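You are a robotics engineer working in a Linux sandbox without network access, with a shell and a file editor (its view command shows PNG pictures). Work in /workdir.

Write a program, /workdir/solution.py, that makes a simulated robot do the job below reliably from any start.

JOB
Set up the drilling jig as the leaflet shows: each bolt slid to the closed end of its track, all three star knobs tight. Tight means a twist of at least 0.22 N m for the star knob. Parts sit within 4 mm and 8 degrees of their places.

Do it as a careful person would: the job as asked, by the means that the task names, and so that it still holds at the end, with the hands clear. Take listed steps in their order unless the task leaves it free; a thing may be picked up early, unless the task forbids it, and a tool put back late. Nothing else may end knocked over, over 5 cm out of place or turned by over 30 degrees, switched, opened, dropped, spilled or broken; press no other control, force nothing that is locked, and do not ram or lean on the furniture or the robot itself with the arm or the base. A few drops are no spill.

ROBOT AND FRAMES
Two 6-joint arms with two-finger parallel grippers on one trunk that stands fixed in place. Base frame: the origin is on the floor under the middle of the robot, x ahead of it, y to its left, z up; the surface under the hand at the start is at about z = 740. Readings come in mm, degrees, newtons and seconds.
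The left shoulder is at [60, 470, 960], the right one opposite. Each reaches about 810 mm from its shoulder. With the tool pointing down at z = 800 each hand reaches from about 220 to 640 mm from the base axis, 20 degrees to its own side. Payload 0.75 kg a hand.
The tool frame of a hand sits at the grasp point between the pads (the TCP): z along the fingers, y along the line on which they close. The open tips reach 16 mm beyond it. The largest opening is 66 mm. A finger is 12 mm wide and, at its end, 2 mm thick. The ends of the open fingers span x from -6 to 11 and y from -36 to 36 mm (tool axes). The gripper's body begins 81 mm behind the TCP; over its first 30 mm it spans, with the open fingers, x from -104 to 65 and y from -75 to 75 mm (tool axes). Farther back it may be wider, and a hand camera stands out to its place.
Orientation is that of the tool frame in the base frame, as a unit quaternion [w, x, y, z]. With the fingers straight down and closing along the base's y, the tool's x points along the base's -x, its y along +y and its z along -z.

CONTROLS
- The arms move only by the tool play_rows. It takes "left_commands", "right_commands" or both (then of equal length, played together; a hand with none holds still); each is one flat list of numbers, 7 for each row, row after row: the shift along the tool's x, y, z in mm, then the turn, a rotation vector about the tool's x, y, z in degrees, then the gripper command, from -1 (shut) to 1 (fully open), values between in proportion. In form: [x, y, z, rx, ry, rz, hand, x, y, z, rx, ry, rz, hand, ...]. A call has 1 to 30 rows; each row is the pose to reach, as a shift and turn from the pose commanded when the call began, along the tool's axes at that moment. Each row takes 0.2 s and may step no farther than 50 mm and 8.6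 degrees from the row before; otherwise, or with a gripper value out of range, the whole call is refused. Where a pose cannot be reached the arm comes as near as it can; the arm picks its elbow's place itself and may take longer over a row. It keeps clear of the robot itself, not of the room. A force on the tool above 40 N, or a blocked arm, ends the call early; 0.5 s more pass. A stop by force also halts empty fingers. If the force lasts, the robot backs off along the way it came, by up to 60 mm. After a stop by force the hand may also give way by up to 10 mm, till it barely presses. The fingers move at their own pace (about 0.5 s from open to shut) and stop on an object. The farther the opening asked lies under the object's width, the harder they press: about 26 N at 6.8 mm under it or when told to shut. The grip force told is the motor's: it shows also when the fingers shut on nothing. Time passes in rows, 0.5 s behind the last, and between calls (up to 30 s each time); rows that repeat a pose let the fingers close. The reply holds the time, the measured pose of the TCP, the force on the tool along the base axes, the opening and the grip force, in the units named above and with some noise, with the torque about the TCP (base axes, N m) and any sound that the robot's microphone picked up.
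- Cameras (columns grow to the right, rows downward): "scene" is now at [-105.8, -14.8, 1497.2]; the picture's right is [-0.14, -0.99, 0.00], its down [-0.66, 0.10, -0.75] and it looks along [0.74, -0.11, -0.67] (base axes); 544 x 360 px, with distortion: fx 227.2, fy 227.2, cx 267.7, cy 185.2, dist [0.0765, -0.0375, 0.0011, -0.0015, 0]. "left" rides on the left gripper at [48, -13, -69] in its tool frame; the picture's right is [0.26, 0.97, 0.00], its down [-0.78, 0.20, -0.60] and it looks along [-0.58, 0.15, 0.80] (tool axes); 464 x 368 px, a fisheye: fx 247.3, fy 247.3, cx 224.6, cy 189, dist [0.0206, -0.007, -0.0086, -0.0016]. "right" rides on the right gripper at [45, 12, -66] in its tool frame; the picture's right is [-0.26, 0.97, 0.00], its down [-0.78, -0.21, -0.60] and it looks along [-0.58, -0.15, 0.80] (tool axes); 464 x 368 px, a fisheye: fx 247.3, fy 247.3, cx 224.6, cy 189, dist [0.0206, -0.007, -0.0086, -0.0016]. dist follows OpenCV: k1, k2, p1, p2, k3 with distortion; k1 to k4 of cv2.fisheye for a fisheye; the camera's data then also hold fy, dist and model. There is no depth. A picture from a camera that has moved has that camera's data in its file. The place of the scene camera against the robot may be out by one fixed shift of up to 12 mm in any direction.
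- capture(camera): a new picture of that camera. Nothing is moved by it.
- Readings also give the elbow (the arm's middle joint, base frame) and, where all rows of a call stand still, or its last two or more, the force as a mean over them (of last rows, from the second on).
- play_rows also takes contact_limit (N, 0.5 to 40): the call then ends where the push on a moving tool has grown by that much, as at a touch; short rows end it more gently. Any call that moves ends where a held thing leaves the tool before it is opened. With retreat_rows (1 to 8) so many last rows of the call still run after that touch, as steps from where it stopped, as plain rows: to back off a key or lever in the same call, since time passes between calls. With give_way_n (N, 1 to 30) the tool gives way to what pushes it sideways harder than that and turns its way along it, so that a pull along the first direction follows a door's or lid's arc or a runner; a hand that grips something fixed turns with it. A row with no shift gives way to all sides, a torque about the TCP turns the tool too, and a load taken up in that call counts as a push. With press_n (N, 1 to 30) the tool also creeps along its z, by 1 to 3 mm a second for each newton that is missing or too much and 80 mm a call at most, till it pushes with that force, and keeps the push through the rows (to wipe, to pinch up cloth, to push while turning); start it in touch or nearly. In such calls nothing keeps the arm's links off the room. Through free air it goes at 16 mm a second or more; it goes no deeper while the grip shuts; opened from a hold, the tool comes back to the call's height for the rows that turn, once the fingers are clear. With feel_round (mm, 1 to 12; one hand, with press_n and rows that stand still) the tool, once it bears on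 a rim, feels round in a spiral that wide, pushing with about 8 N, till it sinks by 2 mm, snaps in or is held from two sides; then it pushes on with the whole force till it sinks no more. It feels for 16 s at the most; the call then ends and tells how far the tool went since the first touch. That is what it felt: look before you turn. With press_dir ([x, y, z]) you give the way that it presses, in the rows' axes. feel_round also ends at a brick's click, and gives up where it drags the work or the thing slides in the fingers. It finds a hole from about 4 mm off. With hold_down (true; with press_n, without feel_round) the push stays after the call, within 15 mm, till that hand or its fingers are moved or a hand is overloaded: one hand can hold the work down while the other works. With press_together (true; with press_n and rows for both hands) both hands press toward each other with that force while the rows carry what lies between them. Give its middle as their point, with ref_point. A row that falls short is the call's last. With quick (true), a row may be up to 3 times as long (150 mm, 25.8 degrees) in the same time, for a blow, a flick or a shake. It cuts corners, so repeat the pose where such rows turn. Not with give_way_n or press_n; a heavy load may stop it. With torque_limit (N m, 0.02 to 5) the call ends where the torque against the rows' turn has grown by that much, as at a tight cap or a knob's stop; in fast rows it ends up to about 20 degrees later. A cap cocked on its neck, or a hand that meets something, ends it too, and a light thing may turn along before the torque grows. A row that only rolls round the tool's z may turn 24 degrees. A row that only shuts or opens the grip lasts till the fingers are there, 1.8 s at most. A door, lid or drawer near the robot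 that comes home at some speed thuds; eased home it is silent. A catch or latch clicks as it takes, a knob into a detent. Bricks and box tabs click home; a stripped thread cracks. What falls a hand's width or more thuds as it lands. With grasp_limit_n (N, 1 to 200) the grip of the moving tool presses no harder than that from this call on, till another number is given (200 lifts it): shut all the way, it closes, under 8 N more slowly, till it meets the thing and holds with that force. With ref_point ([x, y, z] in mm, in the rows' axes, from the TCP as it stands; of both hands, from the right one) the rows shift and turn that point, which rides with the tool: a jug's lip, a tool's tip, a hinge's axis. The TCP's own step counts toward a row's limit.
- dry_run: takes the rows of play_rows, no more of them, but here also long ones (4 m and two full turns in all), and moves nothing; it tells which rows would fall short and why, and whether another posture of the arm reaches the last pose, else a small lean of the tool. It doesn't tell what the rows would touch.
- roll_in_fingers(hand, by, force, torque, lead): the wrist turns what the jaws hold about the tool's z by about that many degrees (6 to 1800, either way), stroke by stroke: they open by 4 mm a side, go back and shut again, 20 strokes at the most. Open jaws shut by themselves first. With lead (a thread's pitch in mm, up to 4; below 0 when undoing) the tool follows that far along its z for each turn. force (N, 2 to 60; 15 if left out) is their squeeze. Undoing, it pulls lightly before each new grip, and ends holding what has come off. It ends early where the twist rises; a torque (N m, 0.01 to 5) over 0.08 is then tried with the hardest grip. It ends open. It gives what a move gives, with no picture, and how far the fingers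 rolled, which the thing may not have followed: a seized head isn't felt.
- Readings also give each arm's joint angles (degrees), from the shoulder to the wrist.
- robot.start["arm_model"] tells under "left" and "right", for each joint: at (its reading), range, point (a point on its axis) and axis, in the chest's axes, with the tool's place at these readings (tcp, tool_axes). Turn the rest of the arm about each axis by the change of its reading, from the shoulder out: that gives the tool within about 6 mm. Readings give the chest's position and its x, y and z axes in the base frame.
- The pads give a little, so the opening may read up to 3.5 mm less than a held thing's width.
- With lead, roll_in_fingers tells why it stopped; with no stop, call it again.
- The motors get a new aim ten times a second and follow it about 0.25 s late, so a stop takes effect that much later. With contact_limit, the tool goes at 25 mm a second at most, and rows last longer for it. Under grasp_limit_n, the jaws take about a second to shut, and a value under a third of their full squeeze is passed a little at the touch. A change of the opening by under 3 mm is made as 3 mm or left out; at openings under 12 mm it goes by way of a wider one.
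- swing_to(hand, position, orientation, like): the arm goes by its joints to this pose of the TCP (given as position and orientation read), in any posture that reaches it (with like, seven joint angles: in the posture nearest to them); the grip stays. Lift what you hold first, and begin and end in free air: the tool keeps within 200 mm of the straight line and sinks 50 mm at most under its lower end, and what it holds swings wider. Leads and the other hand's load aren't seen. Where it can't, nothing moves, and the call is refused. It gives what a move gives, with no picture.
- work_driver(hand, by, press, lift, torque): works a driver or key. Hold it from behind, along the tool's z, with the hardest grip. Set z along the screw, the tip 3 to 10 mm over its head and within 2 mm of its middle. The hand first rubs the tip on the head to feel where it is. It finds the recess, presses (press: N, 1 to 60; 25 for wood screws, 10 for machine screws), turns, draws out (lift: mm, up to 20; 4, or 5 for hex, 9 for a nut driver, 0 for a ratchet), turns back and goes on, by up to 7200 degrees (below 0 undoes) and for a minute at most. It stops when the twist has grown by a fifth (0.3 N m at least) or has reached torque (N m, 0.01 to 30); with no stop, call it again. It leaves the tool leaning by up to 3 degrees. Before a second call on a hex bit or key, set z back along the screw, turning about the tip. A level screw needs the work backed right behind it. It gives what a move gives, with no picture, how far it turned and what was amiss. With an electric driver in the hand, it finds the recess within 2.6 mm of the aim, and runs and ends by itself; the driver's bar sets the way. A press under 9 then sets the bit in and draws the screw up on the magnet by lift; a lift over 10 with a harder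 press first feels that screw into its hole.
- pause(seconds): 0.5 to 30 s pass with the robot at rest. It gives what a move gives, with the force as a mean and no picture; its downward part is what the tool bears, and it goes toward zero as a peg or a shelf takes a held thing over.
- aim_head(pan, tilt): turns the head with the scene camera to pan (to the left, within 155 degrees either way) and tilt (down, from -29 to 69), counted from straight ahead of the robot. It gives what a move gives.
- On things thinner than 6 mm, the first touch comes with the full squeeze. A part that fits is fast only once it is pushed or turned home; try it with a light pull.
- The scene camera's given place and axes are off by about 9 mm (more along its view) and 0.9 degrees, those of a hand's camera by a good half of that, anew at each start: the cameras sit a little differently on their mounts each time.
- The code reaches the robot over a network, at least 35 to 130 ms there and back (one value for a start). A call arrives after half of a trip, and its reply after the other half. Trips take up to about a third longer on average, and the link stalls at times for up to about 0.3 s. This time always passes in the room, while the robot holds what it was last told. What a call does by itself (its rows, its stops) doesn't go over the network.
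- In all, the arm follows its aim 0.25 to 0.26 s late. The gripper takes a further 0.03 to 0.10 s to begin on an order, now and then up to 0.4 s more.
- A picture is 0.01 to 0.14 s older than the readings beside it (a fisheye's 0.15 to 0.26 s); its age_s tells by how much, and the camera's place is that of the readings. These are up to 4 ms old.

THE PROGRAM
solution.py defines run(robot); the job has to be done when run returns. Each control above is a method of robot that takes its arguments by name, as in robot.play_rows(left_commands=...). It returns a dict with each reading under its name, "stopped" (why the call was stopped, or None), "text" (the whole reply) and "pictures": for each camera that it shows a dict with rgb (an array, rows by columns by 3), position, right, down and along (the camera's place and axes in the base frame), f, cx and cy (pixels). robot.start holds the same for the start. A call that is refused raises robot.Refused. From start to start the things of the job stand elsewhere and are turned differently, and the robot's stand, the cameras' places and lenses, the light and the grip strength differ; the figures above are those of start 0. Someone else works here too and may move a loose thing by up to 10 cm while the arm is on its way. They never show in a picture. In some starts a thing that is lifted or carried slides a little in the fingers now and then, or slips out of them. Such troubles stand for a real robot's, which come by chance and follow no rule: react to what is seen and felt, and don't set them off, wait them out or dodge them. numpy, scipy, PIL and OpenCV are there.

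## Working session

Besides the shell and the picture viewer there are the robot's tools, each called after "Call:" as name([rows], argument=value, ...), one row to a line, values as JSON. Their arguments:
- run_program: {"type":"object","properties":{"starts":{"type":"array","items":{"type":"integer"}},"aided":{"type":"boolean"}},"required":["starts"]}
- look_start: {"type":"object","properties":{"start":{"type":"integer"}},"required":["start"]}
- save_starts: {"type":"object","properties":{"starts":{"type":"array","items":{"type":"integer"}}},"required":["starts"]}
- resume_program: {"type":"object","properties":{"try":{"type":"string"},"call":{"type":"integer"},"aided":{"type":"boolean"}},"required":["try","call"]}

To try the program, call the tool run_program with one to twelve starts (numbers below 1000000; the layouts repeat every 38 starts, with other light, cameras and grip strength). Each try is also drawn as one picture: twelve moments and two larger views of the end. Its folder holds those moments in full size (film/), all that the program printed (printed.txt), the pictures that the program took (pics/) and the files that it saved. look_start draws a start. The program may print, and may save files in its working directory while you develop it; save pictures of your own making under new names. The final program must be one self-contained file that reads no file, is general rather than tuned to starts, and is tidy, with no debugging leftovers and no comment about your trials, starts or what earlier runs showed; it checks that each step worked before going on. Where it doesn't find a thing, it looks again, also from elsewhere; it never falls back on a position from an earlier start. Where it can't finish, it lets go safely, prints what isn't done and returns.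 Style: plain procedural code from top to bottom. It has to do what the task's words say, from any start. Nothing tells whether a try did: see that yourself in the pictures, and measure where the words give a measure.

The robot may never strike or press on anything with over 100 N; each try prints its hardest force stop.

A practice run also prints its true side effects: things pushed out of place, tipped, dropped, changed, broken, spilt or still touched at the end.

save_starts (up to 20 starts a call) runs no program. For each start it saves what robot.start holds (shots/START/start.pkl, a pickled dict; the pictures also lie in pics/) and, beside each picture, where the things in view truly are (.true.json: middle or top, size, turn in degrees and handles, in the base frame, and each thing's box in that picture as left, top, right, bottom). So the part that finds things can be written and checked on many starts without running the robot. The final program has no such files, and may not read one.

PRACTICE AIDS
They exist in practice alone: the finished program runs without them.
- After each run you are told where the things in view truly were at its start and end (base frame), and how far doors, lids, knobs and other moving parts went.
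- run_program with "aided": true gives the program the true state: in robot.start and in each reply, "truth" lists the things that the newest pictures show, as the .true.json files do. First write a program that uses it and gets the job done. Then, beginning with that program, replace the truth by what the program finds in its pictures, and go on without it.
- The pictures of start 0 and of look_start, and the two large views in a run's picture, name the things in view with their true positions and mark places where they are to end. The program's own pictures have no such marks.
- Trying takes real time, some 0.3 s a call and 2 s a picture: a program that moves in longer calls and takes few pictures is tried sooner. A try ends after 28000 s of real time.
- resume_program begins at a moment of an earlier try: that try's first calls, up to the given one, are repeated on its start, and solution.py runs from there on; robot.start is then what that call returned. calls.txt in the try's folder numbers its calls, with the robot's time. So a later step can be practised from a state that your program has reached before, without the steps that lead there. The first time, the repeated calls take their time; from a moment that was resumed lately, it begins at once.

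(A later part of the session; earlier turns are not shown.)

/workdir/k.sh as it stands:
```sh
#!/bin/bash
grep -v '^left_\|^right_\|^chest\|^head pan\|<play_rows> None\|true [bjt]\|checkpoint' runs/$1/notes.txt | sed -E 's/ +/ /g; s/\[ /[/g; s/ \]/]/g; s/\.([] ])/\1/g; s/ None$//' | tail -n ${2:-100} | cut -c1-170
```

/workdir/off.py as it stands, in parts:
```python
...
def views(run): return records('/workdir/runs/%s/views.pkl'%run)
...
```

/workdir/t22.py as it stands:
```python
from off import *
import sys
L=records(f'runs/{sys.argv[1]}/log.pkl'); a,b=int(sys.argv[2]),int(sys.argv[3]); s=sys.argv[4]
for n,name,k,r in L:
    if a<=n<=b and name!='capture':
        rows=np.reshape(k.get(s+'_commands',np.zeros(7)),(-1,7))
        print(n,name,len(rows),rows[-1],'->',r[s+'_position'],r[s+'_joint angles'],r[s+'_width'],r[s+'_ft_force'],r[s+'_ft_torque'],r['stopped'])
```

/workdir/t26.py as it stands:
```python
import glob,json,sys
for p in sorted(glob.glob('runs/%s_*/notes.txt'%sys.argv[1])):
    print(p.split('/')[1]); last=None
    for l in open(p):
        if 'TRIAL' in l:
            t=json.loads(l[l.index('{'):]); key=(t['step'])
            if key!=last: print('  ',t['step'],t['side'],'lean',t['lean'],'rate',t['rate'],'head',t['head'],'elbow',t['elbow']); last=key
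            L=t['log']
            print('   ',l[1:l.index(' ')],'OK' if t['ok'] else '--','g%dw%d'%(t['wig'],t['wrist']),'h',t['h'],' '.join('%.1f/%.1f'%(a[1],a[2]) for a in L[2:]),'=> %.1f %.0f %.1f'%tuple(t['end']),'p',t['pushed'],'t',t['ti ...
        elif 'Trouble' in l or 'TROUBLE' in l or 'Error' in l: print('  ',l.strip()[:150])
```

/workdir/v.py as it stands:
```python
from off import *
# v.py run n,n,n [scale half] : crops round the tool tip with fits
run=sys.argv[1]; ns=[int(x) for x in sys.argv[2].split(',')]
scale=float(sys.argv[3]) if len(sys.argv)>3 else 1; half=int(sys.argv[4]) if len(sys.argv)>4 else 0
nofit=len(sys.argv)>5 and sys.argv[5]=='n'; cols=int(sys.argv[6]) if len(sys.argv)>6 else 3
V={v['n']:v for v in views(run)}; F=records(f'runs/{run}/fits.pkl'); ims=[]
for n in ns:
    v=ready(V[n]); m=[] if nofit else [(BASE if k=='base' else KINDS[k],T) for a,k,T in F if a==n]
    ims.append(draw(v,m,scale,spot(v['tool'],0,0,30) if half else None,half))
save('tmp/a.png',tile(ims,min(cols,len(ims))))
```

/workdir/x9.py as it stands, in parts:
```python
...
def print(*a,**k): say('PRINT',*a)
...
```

```bash
cd /workdir; python t26.py 030 | cut -c1-150
```

```text
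030_start1
   the first bolt left lean 1 rate 0.06 head 109 elbow 112
    115 OK g0w0 h 0.7 0.2/-0.4 6.6/0.0 14.8/-0.4 => 0.8 14 -0.3 p 0.6 t 0 7 778.0
    133 -- g1w1 h 3.2 -0.2/3.0 5.2/3.3 15.3/4.5 => -0.1 6 4.4 p 7.8 t 6 7 783.0
    152 -- g0w1 h 2.4 1.0/2.2 5.0/2.2 13.8/2.6 => -0.2 6 2.7 p 6.2 t 7 6 781.0
    169 -- g1w1 h 1.5 -1.0/1.4 5.8/1.7 15.0/2.1 => 2.4 5 1.8 p 6.9 t 8 7 780.0
    199 OK g0w0 h 0.7 -0.2/0.8 4.8/1.5 15.6/0.2 => 0.1 14 -0.3 p 0.7 t 1 10 778.0
    216 OK g1w0 h -1.2 0.3/-1.4 6.3/-0.1 16.9/0.4 => -0.1 14 0.5 p 1.4 t 2 10 779.0
    237 -- g1w1 h -0.3 0.2/-0.6 7.7/0.8 15.9/2.2 => 1.1 8 1.2 p 5.4 t 1 10 780.0
    254 OK g0w0 h 0.7 -0.0/0.3 6.7/1.8 16.6/0.6 => 0.1 13 0.3 p 2.4 t 3 10 779.0
   the second bolt left lean 4 rate 0.05 head 90 elbow 71
    304 -- g1w1 h 0.7 1.4/1.8 6.7/1.9 15.0/2.8 => 0.3 7 3.4 p 4.5 t 8 2 781.0
    320 OK g0w0 h -0.3 -0.2/0.4 7.0/0.9 13.5/-0.1 => 1.6 12 0.9 p 0.5 t 17 3 780.0
    334 OK g0w0 h 0.7 -0.6/1.6 6.6/3.1 13.0/0.3 => 1.7 12 0.5 p 0.3 t 18 3 780.0
    353 OK g1w1 h -1.2 0.6/-0.9 7.8/-0.4 12.4/0.8 => 5.0 12 1.5 p 0.1 t 25 13 780.0
   raise Trouble('the bolt has left the fingers')
   <run_path>.Trouble: the bolt has left the fingers
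030_start10
   the first bolt left lean 12 rate 0.19 head 126 elbow 60
    113 -- g0w0 h 0.7 0.7/-0.3 5.2/1.5 11.8/0.7 => -0.4 6 0.6 p 3.1 t 1 8 779.0
    132 -- g0w1 h 0.7 0.3/2.5 4.3/4.0 10.9/5.9 => -2.1 1 6.4 p 5.5 t 3 10 784.0
    149 -- g1w0 h 2.4 0.5/2.1 2.4/3.0 8.1/3.7 => -4.8 0 3.8 p 4.2 t 0 9 782.0
    163 -- g1w1 h -0.3 -0.5/1.6 1.6/2.2 4.6/2.8 => -7.3 2 2.9 p 1.4 t 3 5 781.0
    195 -- g1w0 h -1.2 -0.4/-3.1 1.1/-0.9 5.1/-0.2 => -8.2 4 0.0 p 0.3 t 12 24 779.0
    213 -- g1w0 h 0.7 0.2/-1.3 4.5/-0.7 5.1/-1.0 => -3.8 4 -1.4 p 1.4 t 15 23 778.0
    231 OK g1w0 h 1.5 0.5/-0.6 6.8/1.9 12.2/1.1 => -3.3 11 0.5 p 0.4 t 14 23 780.0
    245 -- g0w1 h 3.2 0.1/1.8 5.7/3.2 9.6/5.2 => -2.7 8 5.2 p 0.6 t 16 23 784.0
    276 OK g0w0 h 0.7 2.3/0.9 6.9/1.6 14.0/-0.7 => -6.1 14 -1.1 p 1.6 t 15 20 779.0
   [320 495s] TROUBLE the first bolt is not in its track
   raise Trouble(f"the {side} arm was stopped ({reply['stopped']})")
   <run_path>.Trouble: the left arm was stopped (stopped in row 4 (left hand): the force on the tool passed its limit at 42 N (the readings are from a
030_start11
   the first bolt right lean 10 rate -0.15 head 91 elbow 57
    158 -- g1w1 h 0.7 1.3/2.4 4.9/2.5 16.0/1.4 => -0.4 3 0.9 p 8.1 t 2 2 779.0
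    178 OK g1w0 h 1.5 -1.4/1.4 6.3/0.4 17.2/0.1 => 0.1 17 0.1 p 0.5 t 0 0 778.0
    195 -- g1w0 h 2.4 -1.2/5.7 3.5/5.0 15.0/6.0 => -0.3 3 5.3 p 8.0 t 1 3 784.0
    211 OK g0w0 h -0.3 -1.2/0.9 5.9/0.5 16.3/0.5 => -0.5 16 0.1 p 0.5 t 0 0 778.0
    239 OK g1w1 h 0.7 -0.0/0.0 6.0/0.0 15.8/0.6 => -0.4 16 0.8 p 0.6 t 3 2 778.0
    256 OK g1w0 h 0.7 -0.6/0.7 6.1/0.4 15.2/3.2 => 1.3 12 0.6 p 1.9 t 3 20 781.0
    270 -- g1w1 h 3.2 2.2/2.9 6.0/2.4 15.5/2.4 => 1.6 4 2.2 p 6.9 t 1 21 780.0
    287 -- g1w0 h -1.2 0.3/-1.2 6.1/-1.6 15.0/1.2 => -0.5 1 -0.2 p 8.6 t 5 20 779.0
    315 -- g0w0 h 0.7 0.2/2.4 4.2/2.2 12.6/3.6 => -0.5 3 2.3 p 6.0 t 1 5 782.0
    333 OK g1w1 h 1.5 -0.8/2.1 4.6/3.0 13.6/3.4 => -1.1 12 2.6 p 2.2 t 3 2 778.0
   the second bolt left lean 0 rate 0.04 head 97 elbow 51
    385 -- g1w0 h 0.7 0.4/1.6 4.7/2.4 7.6/2.2 => 0.3 3 2.5 p 3.3 t 0 -7 781.0
    402 -- g0w1 h 0.7 -0.4/0.1 3.0/0.8 8.0/2.7 => 0.2 3 2.6 p 3.2 t 2 -6 781.0
    420 OK g0w1 h -0.3 0.7/-0.9 4.1/-0.9 15.3/-0.1 => 0.2 15 0.4 p 0.2 t 2 -6 778.0
    440 -- g1w0 h -1.2 -0.9/-3.2 0.2/-2.2 11.4/-1.0 => -0.7 9 -0.3 p 2.1 t 1 -6 778.0
    466 -- g0w1 h 3.2 1.2/0.9 3.5/1.7 8.0/2.8 => 1.0 3 3.2 p 2.9 t 2 3 781.0
    485 -- g1w0 h 0.7 0.5/2.2 2.7/2.7 5.1/3.4 => 0.9 3 3.2 p 2.0 t 1 3 782.0
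    501 -- g0w1 h 2.4 0.3/2.4 1.3/2.4 5.9/3.4 => 0.9 3 3.7 p 2.1 t 1 3 782.0
    521 OK g1w0 h 1.5 0.2/0.6 6.8/0.6 16.2/0.0 => 0.9 16 0.2 p 0.5 t 1 3 779.0
030_start15
   the first bolt left lean 4 rate 0.06 head 102 elbow 99
    102 -- g1w1 h 0.7 0.2/0.1 5.4/0.9 13.0/1.6 => 0.2 3 1.2 p 6.5 t 2 13 780.0
    120 OK g1w1 h -0.3 -0.1/-0.2 6.8/0.2 14.1/0.1 => -0.0 13 0.1 p 0.5 t 1 11 778.0
    137 -- g0w1 h 0.7 1.2/1.0 5.8/1.1 12.3/2.4 => 0.4 3 2.1 p 5.4 t 2 13 780.0
    154 OK g1w0 h 1.5 0.8/1.5 3.1/1.8 15.3/0.6 => 0.1 12 0.7 p 1.5 t 1 11 779.0
    184 -- g0w0 h 2.4 -1.0/2.4 4.6/3.3 10.4/3.7 => -0.2 3 3.4 p 4.5 t 1 8 782.0
    203 OK g0w0 h 0.7 1.0/0.6 4.3/1.2 18.7/0.4 => -0.3 18 -0.2 p 0.3 t 1 6 778.0
    219 -- g0w1 h 3.2 0.3/2.8 4.1/3.0 9.5/4.1 => -0.1 3 3.9 p 3.5 t 1 7 782.0
    236 -- g0w0 h -1.2 -0.1/-2.3 1.9/-2.0 7.5/-2.4 => -2.0 -1 -2.7 p 4.7 t 1 8 776.0
    265 OK g0w0 h 0.7 1.3/0.9 5.0/1.2 15.3/0.3 => 0.6 12 -0.0 p 1.8 t 1 2 778.0
   the second bolt left lean 3 rate 0.07 head 81 elbow 121
    317 OK g0w0 h 0.7 0.2/0.5 3.7/1.0 16.9/0.2 => -0.0 16 0.3 p 0.9 t 0 7 779.0
    330 OK g0w0 h 0.7 0.8/0.6 8.1/0.6 14.9/-1.3 => 0.5 13 -0.2 p 1.8 t 5 6 780.0
    345 OK g1w0 h 0.7 0.3/-0.4 5.4/-0.8 11.6/-3.6 => 0.6 14 -0.2 p 3.7 t 5 7 779.0
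    358 OK g0w1 h 2.4 -1.0/-0.1 6.1/-0.1 14.9/-0.0 => 0.4 13 0.7 p 1.1 t 3 6 782.0
   raise Trouble('the base is not where it was')
   <run_path>.Trouble: the base is not where it was
030_start16
   the first bolt left lean 3 rate 0.05 head 94 elbow 100
    119 -- g1w1 h 0.7 -0.1/0.3 5.8/0.8 13.8/1.4 => 0.6 10 0.9 p 2.2 t 2 4 779.0
    139 -- g1w0 h -0.3 0.0/-1.6 1.4/-1.2 7.6/-2.6 => 0.7 6 -3.0 p 0.7 t 18 -1 776.0
    157 -- g0w1 h 2.4 -0.3/2.5 6.8/2.9 14.0/3.7 => 2.9 8 3.4 p 3.2 t 15 1 781.0
    175 -- g1w1 h 1.5 0.9/0.6 8.0/1.3 11.9/2.1 => 1.1 10 1.5 p 1.0 t 21 0 780.0
    207 -- g1w1 h 0.7 -0.1/-2.8 3.4/0.6 10.6/6.9 => -0.1 4 5.1 p 5.1 t 1 -1 783.0
    225 -- g0w0 h -1.2 0.4/-2.0 2.4/0.6 5.1/-1.1 => 2.9 1 -2.4 p 2.5 t 3 -2 776.0
    244 -- g1w0 h 3.2 -0.1/1.8 5.4/4.9 10.4/3.2 => -0.3 5 2.4 p 3.4 t 4 -3 780.0
    262 -- g0w1 h 0.7 -0.3/-0.7 5.5/2.0 11.7/6.9 => -0.3 5 5.7 p 5.7 t 2 -5 784.0
    295 -- g1w0 h 0.7 0.0/2.1 6.7/6.3 13.2/7.4 => -0.4 4 6.8 p 7.9 t 3 0 785.0
    316 -- g0w1 h 1.5 0.2/-0.8 5.3/2.4 14.0/6.7 => -0.8 4 1.1 p 4.9 t 3 1 783.0
    333 -- g1w1 h 0.0 0.3/-1.1 4.5/1.2 12.2/4.9 => 1.1 3 0.5 p 5.0 t 3 1 782.0
    352 OK g1w0 h 0.7 -0.2/-1.0 5.5/2.0 16.9/1.4 => -0.3 14 0.3 p 1.5 t 2 -1 779.0
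   the second bolt right lean 3 rate 0.05 head 89 elbow 92
    419 -- g0w1 h 0.7 -0.2/0.6 5.3/0.8 13.9/1.5 => -0.5 10 1.6 p 0.9 t 7 3 779.0
    436 -- g0w0 h -0.3 0.2/-0.4 5.6/-0.1 11.3/0.3 => -2.5 9 -0.2 p 0.4 t 19 -1 779.0
    453 OK g1w0 h 3.2 0.1/3.2 8.1/3.8 12.9/3.0 => -0.5 11 3.0 p 0.7 t 19 -1 782.0
    471 OK g1w0 h 2.4 1.0/1.9 7.4/2.3 13.9/2.6 => -2.6 12 2.1 p 1.0 t 19 0 781.0
    501 OK g0w0 h 1.5 0.2/-0.0 5.0/2.2 18.0/0.7 => -0.3 17 0.5 p 0.8 t 2 -5 779.0
    519 OK g0w0 h 0.7 -0.1/-0.4 5.9/1.7 16.8/1.3 => -0.1 15 0.6 p 0.2 t 2 -5 779.0
    536 OK g1w0 h 0.7 0.1/0.0 6.0/2.3 14.5/1.4 => -0.7 13 0.9 p 0.2 t 3 -4 779.0
    555 -- g1w0 h -1.2 0.8/-1.7 5.7/0.7 13.1/1.0 => -1.0 11 0.6 p 0.6 t 9 -3 779.0
    588 -- g1w0 h 0.7 -0.5/-0.4 5.5/2.7 15.3/1.1 => 0.8 10 0.4 p 2.7 t 2 -1 779.0
    607 -- g0w1 h 1.5 0.2/-0.7 5.3/2.2 13.8/7.6 => 0.3 5 7.1 p 6.6 t 2 -3 785.0
    625 OK g0w0 h 0.0 -0.3/-1.4 5.8/1.9 16.0/0.8 => -0.5 12 0.4 p 1.6 t 3 -1 779.0
030_start4
   the first bolt left lean 4 rate 0.07 head 91 elbow 81
    110 -- g0w1 h 0.7 0.3/-0.2 2.9/0.3 13.4/1.3 => 0.2 7 1.0 p 3.2 t 2 1 779.0
    129 -- g1w0 h 2.4 0.2/3.5 2.7/4.4 5.6/4.2 => 0.2 3 4.1 p 0.9 t 1 -1 783.0
    146 -- g0w1 h 0.7 1.2/0.7 6.5/1.4 13.7/1.7 => 1.0 6 1.0 p 4.4 t 2 1 779.0
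    165 -- g0w1 h 0.7 -0.2/2.5 3.5/3.0 8.3/3.9 => 0.3 3 3.9 p 3.2 t 1 1 782.0
    198 -- g0w0 h 3.2 0.2/2.9 2.1/3.8 6.5/3.9 => 0.1 3 3.7 p 1.8 t 1 -2 782.0
    218 -- g1w1 h 1.5 -0.8/1.2 3.3/2.0 7.8/2.8 => 0.1 3 2.5 p 2.6 t 2 -1 781.0
    236 -- g0w0 h -1.2 -0.4/-1.4 -0.2/-0.9 11.3/-0.5 => 1.2 -1 -0.8 p 7.3 t 1 1 777.0
    254 -- g1w0 h -0.3 -0.0/-1.6 0.2/-1.1 10.0/-2.0 => 1.1 -1 -2.0 p 6.6 t 1 0 776.0
    287 -- g0w0 h 0.7 0.5/1.4 3.1/2.0 6.4/0.2 => -0.0 2 1.4 p 1.9 t 1 -3 779.0
    305 -- g1w1 h 1.5 1.0/1.3 3.1/1.9 10.6/3.0 => -0.2 3 3.0 p 5.2 t 2 -1 781.0
    321 -- g0w1 h 0.0 2.0/0.0 7.0/0.4 14.6/1.0 => 0.5 8 1.0 p 3.5 t 2 -1 779.0
    340 OK g1w0 h 0.7 -0.8/0.7 4.3/1.3 14.4/0.6 => -0.1 12 0.7 p 0.8 t 1 -2 779.0
   the second bolt right lean 12 rate 0.19 head 70 elbow 97
    431 OK g1w0 h 0.7 1.1/0.0 6.9/1.2 17.1/0.7 => -1.3 14 0.3 p 1.4 t 1 -4 779.0
    449 -- g1w0 h 1.5 -0.3/0.9 6.8/3.0 15.3/0.7 => -2.1 6 0.4 p 5.8 t 2 -6 779.0
    468 OK g1w0 h 0.7 0.2/0.0 6.1/0.9 16.1/-0.4 => -1.3 12 -0.3 p 1.9 t 1 -5 778.0
    487 OK g1w0 h 0.7 -1.7/-0.8 6.8/0.5 16.4/0.1 => -1.0 15 -0.3 p 0.6 t 1 -5 778.0
    518 -- g0w0 h 3.2 0.0/2.5 4.9/3.8 14.0/1.9 => -0.6 3 1.5 p 6.7 t 1 -4 780.0
    536 -- g0w0 h 2.4 0.7/2.2 5.6/3.6 15.5/2.7 => -0.5 4 2.6 p 7.4 t 1 -4 781.0
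    553 -- g0w1 h -1.2 0.2/-1.3 8.4/0.8 14.7/1.8 => -1.3 7 0.7 p 4.8 t 1 -3 780.0
    572 OK g1w0 h -0.3 1.1/-0.3 7.2/0.9 18.5/0.8 => 0.1 17 0.2 p 0.8 t 2 -2 779.0
030_start5
   the first bolt left lean 2 rate 0.07 head 73 elbow 101
    104 OK g1w0 h 0.7 0.1/0.2 5.5/0.6 15.0/0.4 => 0.5 14 0.1 p 0.2 t 0 -2 778.0
    122 OK g0w0 h 2.4 0.8/1.3 5.9/2.0 17.6/1.8 => 0.5 16 0.8 p 0.6 t 1 -2 779.0
    139 -- g1w1 h 1.5 0.3/1.2 6.3/1.7 13.6/2.2 => 1.7 3 1.6 p 5.8 t 2 1 780.0
    156 -- g1w0 h -1.2 -0.0/-1.2 4.0/-0.9 8.7/-2.9 => 0.9 0 -2.6 p 4.5 t 3 1 775.0
    190 -- g0w0 h -0.3 0.9/-6.8 8.6/-6.2 10.1/-14.0 => 3.3 3 -20.7 p 7.4 t 10 -8 762.0
    210 -- g1w0 h 0.7 -0.5/-0.0 6.1/0.5 10.6/-3.1 => 2.4 8 -3.4 p 1.5 t 15 -8 780.0
    227 -- g1w0 h 3.2 0.3/2.7 7.5/3.0 11.1/1.1 => 1.1 6 0.4 p 2.9 t 13 -7 781.0
    244 -- g0w1 h 0.7 1.0/0.4 7.0/1.4 12.5/2.4 => 1.0 6 1.7 p 3.8 t 11 -7 782.0
    272 OK g1w0 h 0.7 0.0/-0.6 4.7/1.3 13.2/-0.2 => 0.5 12 -0.3 p 0.7 t 2 -19 778.0
   the second bolt left lean 4 rate 0.06 head 70 elbow 119
    333 OK g1w1 h 0.7 -0.1/0.3 7.0/1.2 16.3/2.2 => -0.3 14 1.1 p 1.8 t 1 -4 777.0
    350 OK g0w0 h 0.7 0.1/0.6 8.1/1.3 16.9/1.1 => 0.3 16 0.5 p 1.0 t 1 -4 776.0
    367 -- g1w0 h -1.2 0.3/-1.3 5.6/-0.8 10.2/-4.7 => 0.1 4 -5.2 p 3.8 t 13 -4 771.0
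    386 -- g1w1 h 3.2 1.2/2.4 7.6/3.0 12.5/2.9 => -0.6 8 2.1 p 5.0 t 12 -2 778.0
    417 -- g1w0 h -0.3 -1.2/-2.5 3.4/-1.1 11.1/-3.6 => 2.0 9 -3.8 p 0.9 t 25 -6 773.0
    436 -- g1w1 h 0.7 1.8/0.4 8.2/2.7 16.1/5.5 => -1.5 14 4.1 p 3.2 t 32 -8 781.0
    458 -- g1w1 h 1.5 0.7/-0.1 8.7/2.9 15.7/5.1 => 0.6 14 4.3 p 2.0 t 29 -8 780.0
    479 OK g1w0 h 2.4 0.5/2.3 8.1/4.4 14.5/3.1 => 0.3 14 2.9 p 0.7 t 33 -8 779.0
   [523 646s] TROUBLE the second bolt is not in its track
030_start6
   the first bolt right lean 3 rate 0.04 head 99 elbow 53
    118 OK g0w1 h 0.7 -0.2/1.0 5.7/0.6 14.7/1.4 => 0.3 13 1.0 p 1.7 t 2 7 779.0
    137 OK g0w0 h -1.2 -1.1/-3.3 0.9/-2.7 14.2/-0.6 => 0.5 11 0.1 p 3.1 t 0 8 778.0
    155 -- g1w0 h 2.4 1.3/2.2 4.2/3.2 8.0/5.0 => -0.0 3 5.3 p 3.6 t 1 8 784.0
    169 OK g1w1 h -0.3 0.3/0.6 3.3/0.5 12.0/1.3 => 0.3 12 0.8 p 0.4 t 3 7 779.0
    203 -- g1w1 h 3.2 0.7/3.5 4.0/4.4 7.0/5.5 => -0.5 3 5.4 p 2.3 t 2 8 783.0
    219 -- g0w1 h 1.5 0.5/3.0 3.0/3.7 6.1/4.3 => -0.4 3 4.4 p 1.9 t 2 8 783.0
    230 -- g0w1 h 0.7 0.0/1.2 2.4/1.2 5.6/2.6 => -0.3 3 2.7 p 2.0 t 2 8 781.0
    249 -- g0w0 h 0.7 -0.6/-1.4 0.4/-2.3 8.0/1.2 => -2.3 7 1.1 p 0.7 t 5 0 780.0
    281 OK g1w0 h 0.7 -0.4/-1.0 7.4/0.5 17.5/0.1 => -0.9 17 0.3 p 0.3 t 1 3 779.0
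   the second bolt left lean 13 rate -0.13 head 72 elbow 55
    330 -- g1w0 h 0.7 0.2/1.8 3.3/1.2 13.9/1.1 => 0.2 3 1.3 p 6.9 t 2 -2 780.0
    348 -- g0w1 h 0.7 -1.3/3.8 3.4/7.3 11.5/5.3 => 0.5 5 5.6 p 4.1 t 3 -2 784.0
    361 OK g1w1 h 0.7 -1.1/0.8 6.8/0.0 16.3/0.2 => 0.8 17 0.7 p 0.1 t 2 0 779.0
    379 -- g1w1 h 3.2 -0.5/3.7 4.2/4.4 12.3/4.6 => 0.4 5 4.7 p 6.4 t 4 -2 783.0
    410 -- g1w0 h 1.5 -0.5/1.8 4.0/2.2 12.5/4.3 => 0.2 3 2.4 p 6.0 t 1 0 783.0
    424 -- g1w0 h -0.3 -1.6/1.0 3.4/1.4 10.9/3.2 => 0.2 3 2.0 p 5.3 t 2 1 782.0
    439 OK g0w1 h -1.2 -1.0/-0.3 4.4/-0.3 13.5/0.1 => 0.7 14 0.6 p 0.1 t 2 2 778.0
    456 -- g1w0 h 2.4 -0.7/3.0 4.0/3.4 14.1/4.6 => 0.3 3 3.3 p 7.0 t 2 -1 783.0
    483 -- g1w0 h 0.7 -0.4/-1.5 4.3/-1.7 16.4/-0.1 => -0.7 7 0.3 p 6.1 t 2 -1 779.0
    502 -- g0w0 h 1.5 0.7/1.1 4.1/1.0 11.7/4.7 => 0.4 4 2.6 p 4.8 t 3 -1 783.0
    516 OK g1w0 h 0.0 -0.0/-0.7 5.7/-1.5 16.8/-2.4 => 0.1 16 0.3 p 1.0 t 2 1 779.0
030_start8
   the first bolt left lean 2 rate 0.06 head 110 elbow 105
    111 OK g1w0 h 0.7 0.4/0.2 5.7/0.7 15.1/0.3 => 1.0 12 0.5 p 1.9 t 1 5 779.0
    130 OK g0w1 h 0.7 1.1/-0.3 7.6/0.0 16.2/0.5 => 1.0 14 0.8 p 1.3 t 3 4 779.0
    147 -- g1w0 h 1.5 0.4/0.9 5.6/1.4 14.1/0.6 => 1.2 1 0.9 p 9.2 t 2 7 779.0
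    165 -- g1w1 h 2.4 0.2/2.4 3.6/2.3 12.5/2.8 => 1.2 1 2.8 p 7.7 t 4 7 781.0
    192 OK g0w1 h -0.3 0.7/-0.9 5.1/-0.4 15.7/0.4 => 0.8 14 0.7 p 0.8 t 2 4 779.0
    210 OK g1w0 h 3.2 0.8/2.5 4.4/2.5 14.5/0.2 => 1.0 12 0.6 p 1.8 t 1 5 779.0
    232 OK g0w0 h -1.2 0.4/-1.1 8.5/-0.1 17.9/-0.3 => 0.4 19 0.1 p 1.2 t 1 5 778.0
    250 OK g1w0 h 0.7 0.7/0.3 7.2/0.5 15.6/0.2 => 0.6 15 0.5 p 0.6 t 2 5 779.0
   the second bolt left lean 4 rate 0.07 head 102 elbow 79
    307 -- g0w1 h 0.7 0.5/0.4 6.5/0.8 11.8/1.5 => -0.5 2 1.6 p 6.3 t 2 -3 780.0
    326 OK g0w0 h 0.7 0.9/0.7 5.9/0.9 17.0/0.6 => 0.0 16 0.9 p 1.3 t 1 0 779.0
    343 -- g1w1 h 2.4 -0.0/2.7 6.0/3.1 12.8/3.1 => 0.7 3 3.9 p 5.7 t 1 -3 782.0
    360 -- g1w1 h 1.5 -0.3/1.8 4.4/2.2 12.8/3.5 => 0.7 3 2.6 p 6.1 t 1 -2 781.0
    393 -- g0w0 h -1.2 -0.7/-3.1 2.2/-2.6 9.9/-2.9 => 3.5 -1 -2.1 p 6.3 t 1 -4 776.0
    410 -- g1w1 h -0.3 -0.1/-0.9 5.6/-0.5 11.8/0.7 => -0.4 5 0.7 p 4.7 t 2 -3 780.0
    427 -- g1w1 h 0.7 -1.0/1.0 5.6/2.1 10.1/2.0 => -0.2 6 2.9 p 2.8 t 6 -2 780.0
    445 OK g1w0 h 3.2 1.2/1.6 6.0/2.3 12.3/0.9 => 0.4 11 0.3 p 1.9 t 8 -1 779.0
   [457 590s] TROUBLE the second bolt is not in its track
030_start9
   raise Trouble('the base is not where it was')
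   <run_path>.Trouble: the base is not where it was
```

```bash
cd /workdir; ./k.sh 030_start15 22 | cut -c1-200; python t22.py 030_start15 328 361 left | cut -c1-170
```

```text
[345 475s] base [3.4 -1.4 -0.5 -0.3 -0.4 -0.5] 0.63
[345 475s] TRIAL {"h": 0.7, "ok": true, "log": [[0.8, 11.5, 0.4], [0.6, -4.0, -0.3], [0.1, 0.3, -0.4], [1.2, 5.4, -0.8], [3.9, 11.6, -3.6]], "end": [0.6, 13.8, -0.2], "pu
[350 480s] base [4.5 -16.1 2.1 -0.9 -0.3 -2.5] 0.59
[358 490s] base [-0.1 1.1 1.2 -0.7 -0.4 0.1] 0.6
[358 490s] TRIAL {"h": 2.4, "ok": true, "log": [[0.5, 13.3, 0.5], [0.5, -2.8, 0.1], [1.6, -1.0, -0.1], [1.9, 6.1, -0.1], [1.4, 14.9, -0.0]], "end": [0.4, 13.2, 0.7], "pus
[361 495s] load bolt w 6.3 moved [-1.1 -0 1.4 0 11 0.1] m 0.33
[361 495s] base [8.8 1.8 0.9 -0 0.1 6.5] 0.15
[361 495s] CRASH Traceback (most recent call last):
 File "solution.py", line 2107, in work
 trial_enter(cell,fetch(cell,step),step)
 ~~~~~~~~~~~^^^^^^^^^^^^^^^^^^^^^^^^^^^^
 File "solution.py", line 2057, in trial_enter
 if k%4==0: stand_up(cell, arm, stand)
 ~~~~~~~~^^^^^^^^^^^^^^^^^^
 File "solution.py", line 1682, in stand_up
 goal = see_base(cell, view) @ stand @ arm['grip']
 ~~~~~~~~^^^^^^^^^^^^
 File "solution.py", line 1365, in see_base
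 raise Trouble('the base is not where it was')
<run_path>.Trouble: the base is not where it was

[361 495s] cpu 36.34
328 play_rows 6 [ 6.1 -1.3 -0.1  0.4  1.8 -0.  -1. ] -> [270.0, 213.9, 801.2] [51.1, 16.7, 0.0, 123.1, -1.1, 41.8, 137.7] 6.3 [-1.1, 0.9, -4.0] [0.16, 0.13, 0.03] None
329 play_rows 10 [11.  -0.3  3.6 -0.4 -0.4  0.  -1. ] -> [269.7, 206.9, 799.4] [51.8, 17.9, 0.0, 121.6, -0.8, 42.5, 138.2] 6.3 [-5.3, 8.8, -2.6] [-0.05, 0.03, -0.05] None
331 play_rows 6 [-26.1   1.5  -6.7   0.8   0.7  -0.3  -1. ] -> [272.3, 222.5, 804.4] [49.7, 15.0, 0.0, 125.2, -0.8, 40.1, 136.0] 6.3 [5.2, -7.2, -9.4] [0.04, 0.05, 0.06] 
332 play_rows 3 [  0.1   1.  -12.7  -0.4   1.4   0.   -1. ] -> [270.7, 223.7, 816.4] [49.2, 12.6, 0.0, 125.7, 0.6, 41.5, 134.5] 6.3 [5.5, -8.5, -10.6] [-0.03, -0.09, -0.0
333 play_rows 1 [-5.6  5.1 12.  -1.6 -1.4 -0.3 -1. ] -> [268.7, 227.7, 812.6] [48.9, 12.9, 0.0, 126.2, 1.0, 41.3, 134.2] 6.3 [1.6, -2.7, -1.8] [0.01, -0.07, 0.05] None
334 play_rows 4 [-0.3 -0.2  9.1 -0.  -0.1 -0.  -1. ] -> [268.2, 228.6, 802.4] [48.8, 14.5, 0.0, 126.6, 1.0, 39.7, 134.2] 6.3 [0.8, -2.4, -1.3] [0.09, 0.04, 0.02] None
335 play_rows 1 [ 2.3 -1.  -0.   0.3  0.7  0.2 -1. ] -> [267.6, 228.1, 801.6] [48.8, 14.6, 0.0, 126.6, 1.3, 39.5, 134.0] 6.3 [-0.6, 0.8, -0.8] [0.13, 0.0, 0.06] None
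337 play_rows 1 [-11.9   0.1  -0.4  -0.1  -3.4   2.3  -1. ] -> [270.4, 236.3, 801.3] [48.8, 14.7, 0.0, 126.6, -1.9, 40.7, 133.9] 6.3 [1.5, -2.7, -5.1] [-0.21, -0.11, -0.0
338 play_rows 1 [-3.5  2.5 -0.  -0.7 -1.   0.1 -1. ] -> [268.1, 240.8, 801.5] [48.7, 14.7, 0.0, 126.7, -2.3, 41.9, 134.1] 6.3 [0.7, -2.9, -4.2] [-0.17, -0.19, 0.06] None
339 play_rows 1 [ 1.1 -0.4 -0.   0.1  0.3 -0.1 -1. ] -> [267.8, 241.4, 801.3] [48.7, 14.7, 0.0, 126.7, -2.3, 42.0, 134.2] 6.3 [1.0, -2.6, -3.0] [0.02, 0.05, -0.01] None
340 play_rows 1 [ 2.3 -1.2 -3.9  0.6  0.5  0.2 -1. ] -> [267.6, 241.7, 801.3] [48.7, 14.7, 0.0, 126.7, -2.3, 42.1, 134.3] 6.3 [2.8, -3.7, -5.9] [0.05, 0.05, -0.02] None
341 play_rows 1 [ 3.2 -1.2 -0.   0.3  0.9  0.4 -1. ] -> [266.8, 240.3, 801.1] [48.7, 14.7, 0.0, 126.7, -1.6, 41.9, 133.4] 6.3 [1.4, -1.5, -5.5] [0.12, 0.08, 0.04] None
342 play_rows 1 [ 1.4 -1.9 -0.   0.6  0.4 -0.3 -1. ] -> [268.3, 238.2, 801.0] [48.7, 14.7, 0.0, 126.8, -1.6, 41.2, 133.6] 6.3 [0.8, -0.6, -4.2] [0.13, 0.19, -0.03] None
343 play_rows 6 [ 6.3 -1.1 -0.1  0.3  1.8 -0.1 -1. ] -> [267.6, 234.0, 800.4] [48.8, 14.7, 0.0, 126.9, -0.2, 40.0, 132.3] 6.3 [0.1, 1.0, -4.8] [0.19, 0.13, -0.12] None
344 play_rows 10 [10.9 -0.3  3.3 -0.4 -0.4  0.6 -1. ] -> [265.5, 227.4, 797.7] [49.8, 15.9, 0.0, 125.6, -0.1, 40.7, 133.5] 6.3 [-8.2, 8.6, -2.7] [0.01, -0.02, 0.02] None
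346 play_rows 7 [-29.6   2.4  -6.1   0.9   0.6  -0.5  -1. ] -> [269.8, 245.6, 803.7] [47.1, 12.6, 0.0, 129.5, -0.4, 38.1, 130.9] 6.3 [5.3, -8.0, -10.0] [-0.01, 0.1, 0.06]
347 play_rows 3 [  3.1   6.3 -13.9  -0.1   0.9   1.   -1. ] -> [265.6, 246.7, 817.8] [47.1, 9.5, 0.0, 130.2, 0.7, 40.0, 129.5] 6.3 [7.1, -6.0, -9.2] [0.1, 0.03, 0.06] Non
348 play_rows 5 [-3.1  2.7 20.9 -1.1 -1.  -0.1 -1. ] -> [263.7, 248.1, 802.5] [47.1, 12.1, 0.0, 130.7, 0.8, 37.6, 129.3] 6.3 [1.4, 0.1, -1.4] [0.07, 0.05, 0.07] None
349 play_rows 1 [-0.2 -1.5 -0.   0.4 -0.1 -0.4 -1. ] -> [264.4, 248.8, 801.7] [47.1, 12.2, 0.0, 130.8, 0.4, 37.4, 129.7] 6.3 [0.9, 1.0, -1.8] [0.04, 0.12, -0.04] None
351 play_rows 1 [-13.3   0.5  -0.4  -0.2  -3.8   2.3  -1. ] -> [266.3, 259.4, 801.5] [47.2, 12.2, 0.0, 130.8, -3.8, 39.1, 131.3] 6.3 [0.6, -0.7, -3.4] [-0.17, -0.03, -0.0
352 play_rows 1 [-2.5  1.3 -0.  -0.4 -0.7  0.8 -1. ] -> [265.4, 262.2, 801.5] [47.2, 12.2, 0.0, 130.8, -4.3, 39.9, 131.1] 6.3 [1.1, -1.1, -3.4] [-0.25, -0.11, 0.13] None
353 play_rows 1 [ 0.7 -2.4 -2.8  0.5  0.4 -0.2 -1. ] -> [265.0, 262.7, 801.5] [47.2, 12.2, 0.0, 130.8, -4.3, 40.1, 130.7] 6.3 [-0.3, -0.4, -5.9] [-0.22, -0.14, 0.13] None
354 play_rows 1 [ 2.6 -0.9 -0.   0.3  0.8 -0.8 -1. ] -> [264.9, 262.2, 801.4] [47.2, 12.2, 0.0, 130.9, -4.0, 39.9, 131.0] 6.3 [2.4, -0.9, -4.7] [0.15, 0.06, -0.06] None
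355 play_rows 1 [ 1.6 -0.8 -0.   0.2  0.5  0.2 -1. ] -> [264.0, 261.2, 801.2] [47.2, 12.2, 0.0, 130.9, -3.5, 39.8, 130.8] 6.3 [-2.9, 1.4, -4.0] [0.13, 0.1, 0.06] None
356 play_rows 6 [ 6.1 -1.3 -0.1  0.4  1.8 -0.  -1. ] -> [263.8, 255.3, 801.0] [47.2, 12.2, 0.0, 131.0, -1.5, 38.4, 129.3] 6.3 [0.3, -0.4, -5.2] [0.15, 0.12, 0.07] None
357 play_rows 9 [ 8.1 -1.7 -0.2  0.5  2.3 -0.  -1. ] -> [264.3, 248.0, 800.7] [47.2, 12.2, 0.0, 131.0, 0.5, 36.7, 127.7] 6.3 [-2.9, 2.8, -3.1] [0.14, 0.17, 0.01] None
359 play_rows 6 [-19.1   2.4  -0.9  -0.7  -5.5  -0.3  -1. ] -> [267.1, 263.0, 801.4] [47.2, 12.2, 0.0, 130.9, -5.0, 39.6, 132.1] 6.3 [-0.6, -0.8, -6.0] [-0.2, -0.05, -0.0
360 play_rows 8 [ 39.9  27.9 -18.8  -0.5   7.4   0.6  -1. ] -> [237.9, 228.5, 820.2] [52.1, 7.8, 0.0, 132.1, 3.8, 38.2, 130.1] 6.3 [1.6, -1.2, -2.0] [0.11, 0.01, 0.09] No
```

```bash
cd /workdir; cat > t32.py <<'E'
from off import *
# when did things move, by the truth
run=sys.argv[1]; last={}
for v in views(run):
    for t in v['truth'] or []:
        c=np.array(t['centre']); L=last.setdefault(t['name'],[])
        if t['name'] in sys.argv[2:]: continue
        d=[norm(c-p) for p,_ in L]
        many=3 if t['name'] in('track bolt','star knob') else 1
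        if L and min(d)>3 and (len(L)>=many or min(d)<25):
            k=int(np.argmin(d)); print(v['n'],t['name'],L[k][0],'(seen %d)'%L[k][1],'->',c,'tilt',t['tilt']); L[k]=(c,v['n'])
        elif not L or min(d)>3: L.append((c,v['n']))
        else: k=int(np.argmin(d)); L[k]=(L[k][0],v['n'])
E
for r in 5 10 8; do echo == $r; python t32.py 030_start$r 'jig base' 'track bolt'; grep -h "drag\|take\|took\|loose" runs/030_start$r/notes.txt | cut -c1-150; done
```

```text
== 5
70 star knob [525. 271. 758.] (seen 57) -> [459. 282. 762.] tilt 2
139 star knob [459. 282. 762.] (seen 127) -> [460. 281. 758.] tilt 0
176 star knob [439. 368. 767.] (seen 168) -> [441. 379. 767.] tilt 0
176 star knob [460. 281. 758.] (seen 168) -> [466. 288. 761.] tilt 25
176 star knob [590. 398. 767.] (seen 168) -> [593. 403. 767.] tilt 0
176 knob board [515. 360. 744.] (seen 168) -> [516. 368. 744.] tilt 0
190 star knob [466. 288. 761.] (seen 176) -> [471. 282. 758.] tilt 90
196 star knob [441. 379. 767.] (seen 190) -> [443. 387. 767.] tilt 0
196 star knob [593. 403. 767.] (seen 190) -> [596. 406. 767.] tilt 0
196 knob board [516. 368. 744.] (seen 190) -> [519. 374. 744.] tilt 0
[54 121s] drag [520.9 127.5 740. ] -176.94 -> [373.  127.5 740. ] -156.94
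[70 154s]  dragged to [383.7 129.9 740. ] -157.59
[70 154s] take bolt left cost 0.1 grip 28 lean 0.74 to None
[72 159s]  loose bolt True [519.5 327.4 768.5] moved [-0.2  0.6 -0.3  0.6  0.1 -3. ] m 0.72 tilt 0.16
[76 164s]  took True w 6.1
[297 399s] take bolt left cost 0.31 grip 28 lean 0.54 to None
[300 408s]  loose bolt True [567.3 335.6 768.9] moved [ 9.8  4.8 -0.8  0.3  0.3 -4.1] m 0.69 tilt 0.14
[304 414s]  took True w 6.1
== 10
323 star knob [512. 358. 767.] (seen 320) -> [515. 325. 765.] tilt 68
325 star knob [391. 369. 758.] (seen 323) -> [357. 375. 758.] tilt 0
325 star knob [515. 325. 765.] (seen 323) -> [471. 311. 765.] tilt 68
325 star knob [590. 363. 767.] (seen 323) -> [557. 348. 765.] tilt 69
325 knob board [515. 310. 744.] (seen 323) -> [478. 317. 744.] tilt 0
[59 140s] drag [509.3 -32.9 740. ] 179.92 -> [364.  -32.9 740. ] 179.92
[74 168s]  dragged to [371.  -35.3 740. ] 179.58
[74 168s] take bolt left cost 3.18 grip 44 lean 11.44 to None
[78 186s]  loose bolt True [514.9 275.9 771.1] moved [ 4.1 -2.8  1.7 -0.3 -0.8 -3.4] m 0.8 tilt 0.1
[82 191s]  took True w 6.2
[320 495s] take bolt left cost 0.13 grip 28 lean 0.52 to None
[323 505s]  loose bolt False [587.8 288.7 771.1] moved [ 0.  0.  0. -0.  0. -0.] m 0.51 tilt 0.52
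[325 508s]  loose bolt True [576.7 285.1 756.8] moved [ -2.6  28.    9.8 100.7 -12.6 -11.1] m 0.21 tilt 101.05
[326 511s]  took False w 27.9
[326 511s] take bolt left cost 0.13 grip 28 lean 1.57 to None
    if take(cell, move):
  File "solution.py", line 1408, in take
== 8
[55 126s] drag [549.8  66.1 740. ] -176.63 -> [406.   46.1 740. ] -116.63
[71 167s]  dragged to [413.   55.6 740. ] -117.56
[71 167s] take bolt left cost 0.39 grip 38 lean 0.16 to None
[73 172s]  loose bolt True [560.6 268.3 768.1] moved [ 0.5  0.7 -0.4  0.1 -0.1 -1.9] m 0.7 tilt 0.15
[81 181s]  took True w 6.1
[269 384s] take bolt left cost 0.1 grip 38 lean 0.94 to None
[271 389s]  loose bolt True [481.9 245.  768.8] moved [ 5.6 11.8 -0.3 -0.7 -0.8 -1.3] m 0.71 tilt 0.15
[276 396s]  took True w 6.1
```

```bash
cd /workdir; ./k.sh 030_start10 32 | head -22 | cut -c1-130; python t22.py 030_start10 316 327 left | cut -c1-200; python v.py 030_start10 320,323,325 0.9 0 n 3; cp tmp/a.png tmp/b.png; python v.py 030_start5 57,70,168,176,190,196 0.9 0 n 3
```

```text
[320 495s] in track [0 -135.8 -0 -0.2 0 -0] 0.19
[320 495s] TROUBLE the first bolt is not in its track
[320 495s] STEP the second bolt
[320 495s] take bolt left cost 0.13 grip 28 lean 0.52 to
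[323 505s] loose bolt False [587.8 288.7 771.1] moved [0 0 0 -0 0 -0] m 0.51 tilt 0.52
[325 508s] loose bolt True [576.7 285.1 756.8] moved [-2.6 28 9.8 100.7 -12.6 -11.1] m 0.21 tilt 101.05
[326 511s] took False w 27.9
[326 511s] take bolt left cost 0.13 grip 28 lean 1.57 to
[327 512s] <play_rows> stopped in row 4 (left hand): the force on the tool passed its limit at 42 N (the readings are from after t
[327 512s] CRASH Traceback (most recent call last):
 File "solution.py", line 2107, in work
 trial_enter(cell,fetch(cell,step),step)
 ~~~~~^^^^^^^^^^^
 File "solution.py", line 1488, in fetch
 if take(cell, move):
 ~~~~^^^^^^^^^^^^
 File "solution.py", line 2021, in outer
 r = inner(*a, **k)
 File "solution.py", line 1408, in take
 go(cell, arm, reachable(arm, planned @ shift(z=-48)), rest=2)
 ~~^^^^^^^^^^^^^^^^^^^^^^^^^^^^^^^^^^^^^^^^^^^^^^^^^^^^^^^^^^^
 File "solution.py", line 1301, in go
316 play_rows 1 [0. 0. 0. 0. 0. 0. 0.] -> [267.9, 471.8, 954.1] [0.4, -23.8, 0.0, 134.3, -1.0, 71.5, 0.5] 24.5 [-5.0, -1.0, -2.3] [-0.03, 0.11, 0.11] None
318 play_rows 7 [-4.7  5.9  1.7  0.   1.3 -0.1 -0.3] -> [270.9, 477.7, 952.0] [-1.1, -21.8, 0.0, 133.2, -1.1, 72.0, -1.0] 24.5 [-5.1, -1.4, -1.7] [-0.01, 0.12, 0.14] None
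319 play_rows 1 [0. 0. 0. 0. 0. 0. 0.] -> [272.1, 477.9, 952.4] [-1.1, -21.8, 0.0, 133.1, -1.2, 72.0, -1.0] 24.5 [-5.1, -1.6, -1.9] [-0.04, 0.05, 0.1] None
321 play_rows 1 [0. 0. 0. 0. 0. 0. 0.] -> [272.6, 478.3, 952.7] [-1.1, -21.7, 0.0, 132.9, -1.2, 72.0, -1.0] 24.5 [-4.1, -1.8, -0.5] [-0.03, 0.04, 0.13] None
322 play_rows 19 [-280.8 -122.3  175.2   -3.1    0.4   36.4   -0.2] -> [544.7, 364.2, 765.4] [13.7, 45.9, 0.0, 76.8, -4.1, 61.3, -20.2] 28.5 [-12.1, 3.6, 9.3] [-0.13, 0.04, 0.12] None
324 play_rows 11 [  3.5 -35.5 -36.8   3.    0.8  -6.9   1. ] -> [520.3, 334.3, 792.9] [16.8, 41.5, 0.0, 79.4, -0.9, 65.2, -12.8] 66.0 [-7.2, 2.3, 0.8] [-0.01, -0.11, -0.1] None
326 play_rows 11 [-24.3  -5.1  43.7  -1.    1.2   6.7  -0.2] -> [542.6, 322.8, 765.2] [17.8, 48.7, 0.0, 71.2, -2.5, 65.9, -16.5] 27.9 [-9.0, 4.4, 17.6] [0.22, 0.05, 0.22] None
327 play_rows 28 [  31.6 -118.2  -15.1   -2.4   -1.3 -126.5   -0.2] -> [539.5, 323.2, 765.1] [17.8, 46.6, 0.0, 75.2, -2.2, 61.7, -17.1] 27.9 [-9.0, 2.6, 1.0] [-0.1, -0.06, -0.04] stopped in row 4 (lef
```

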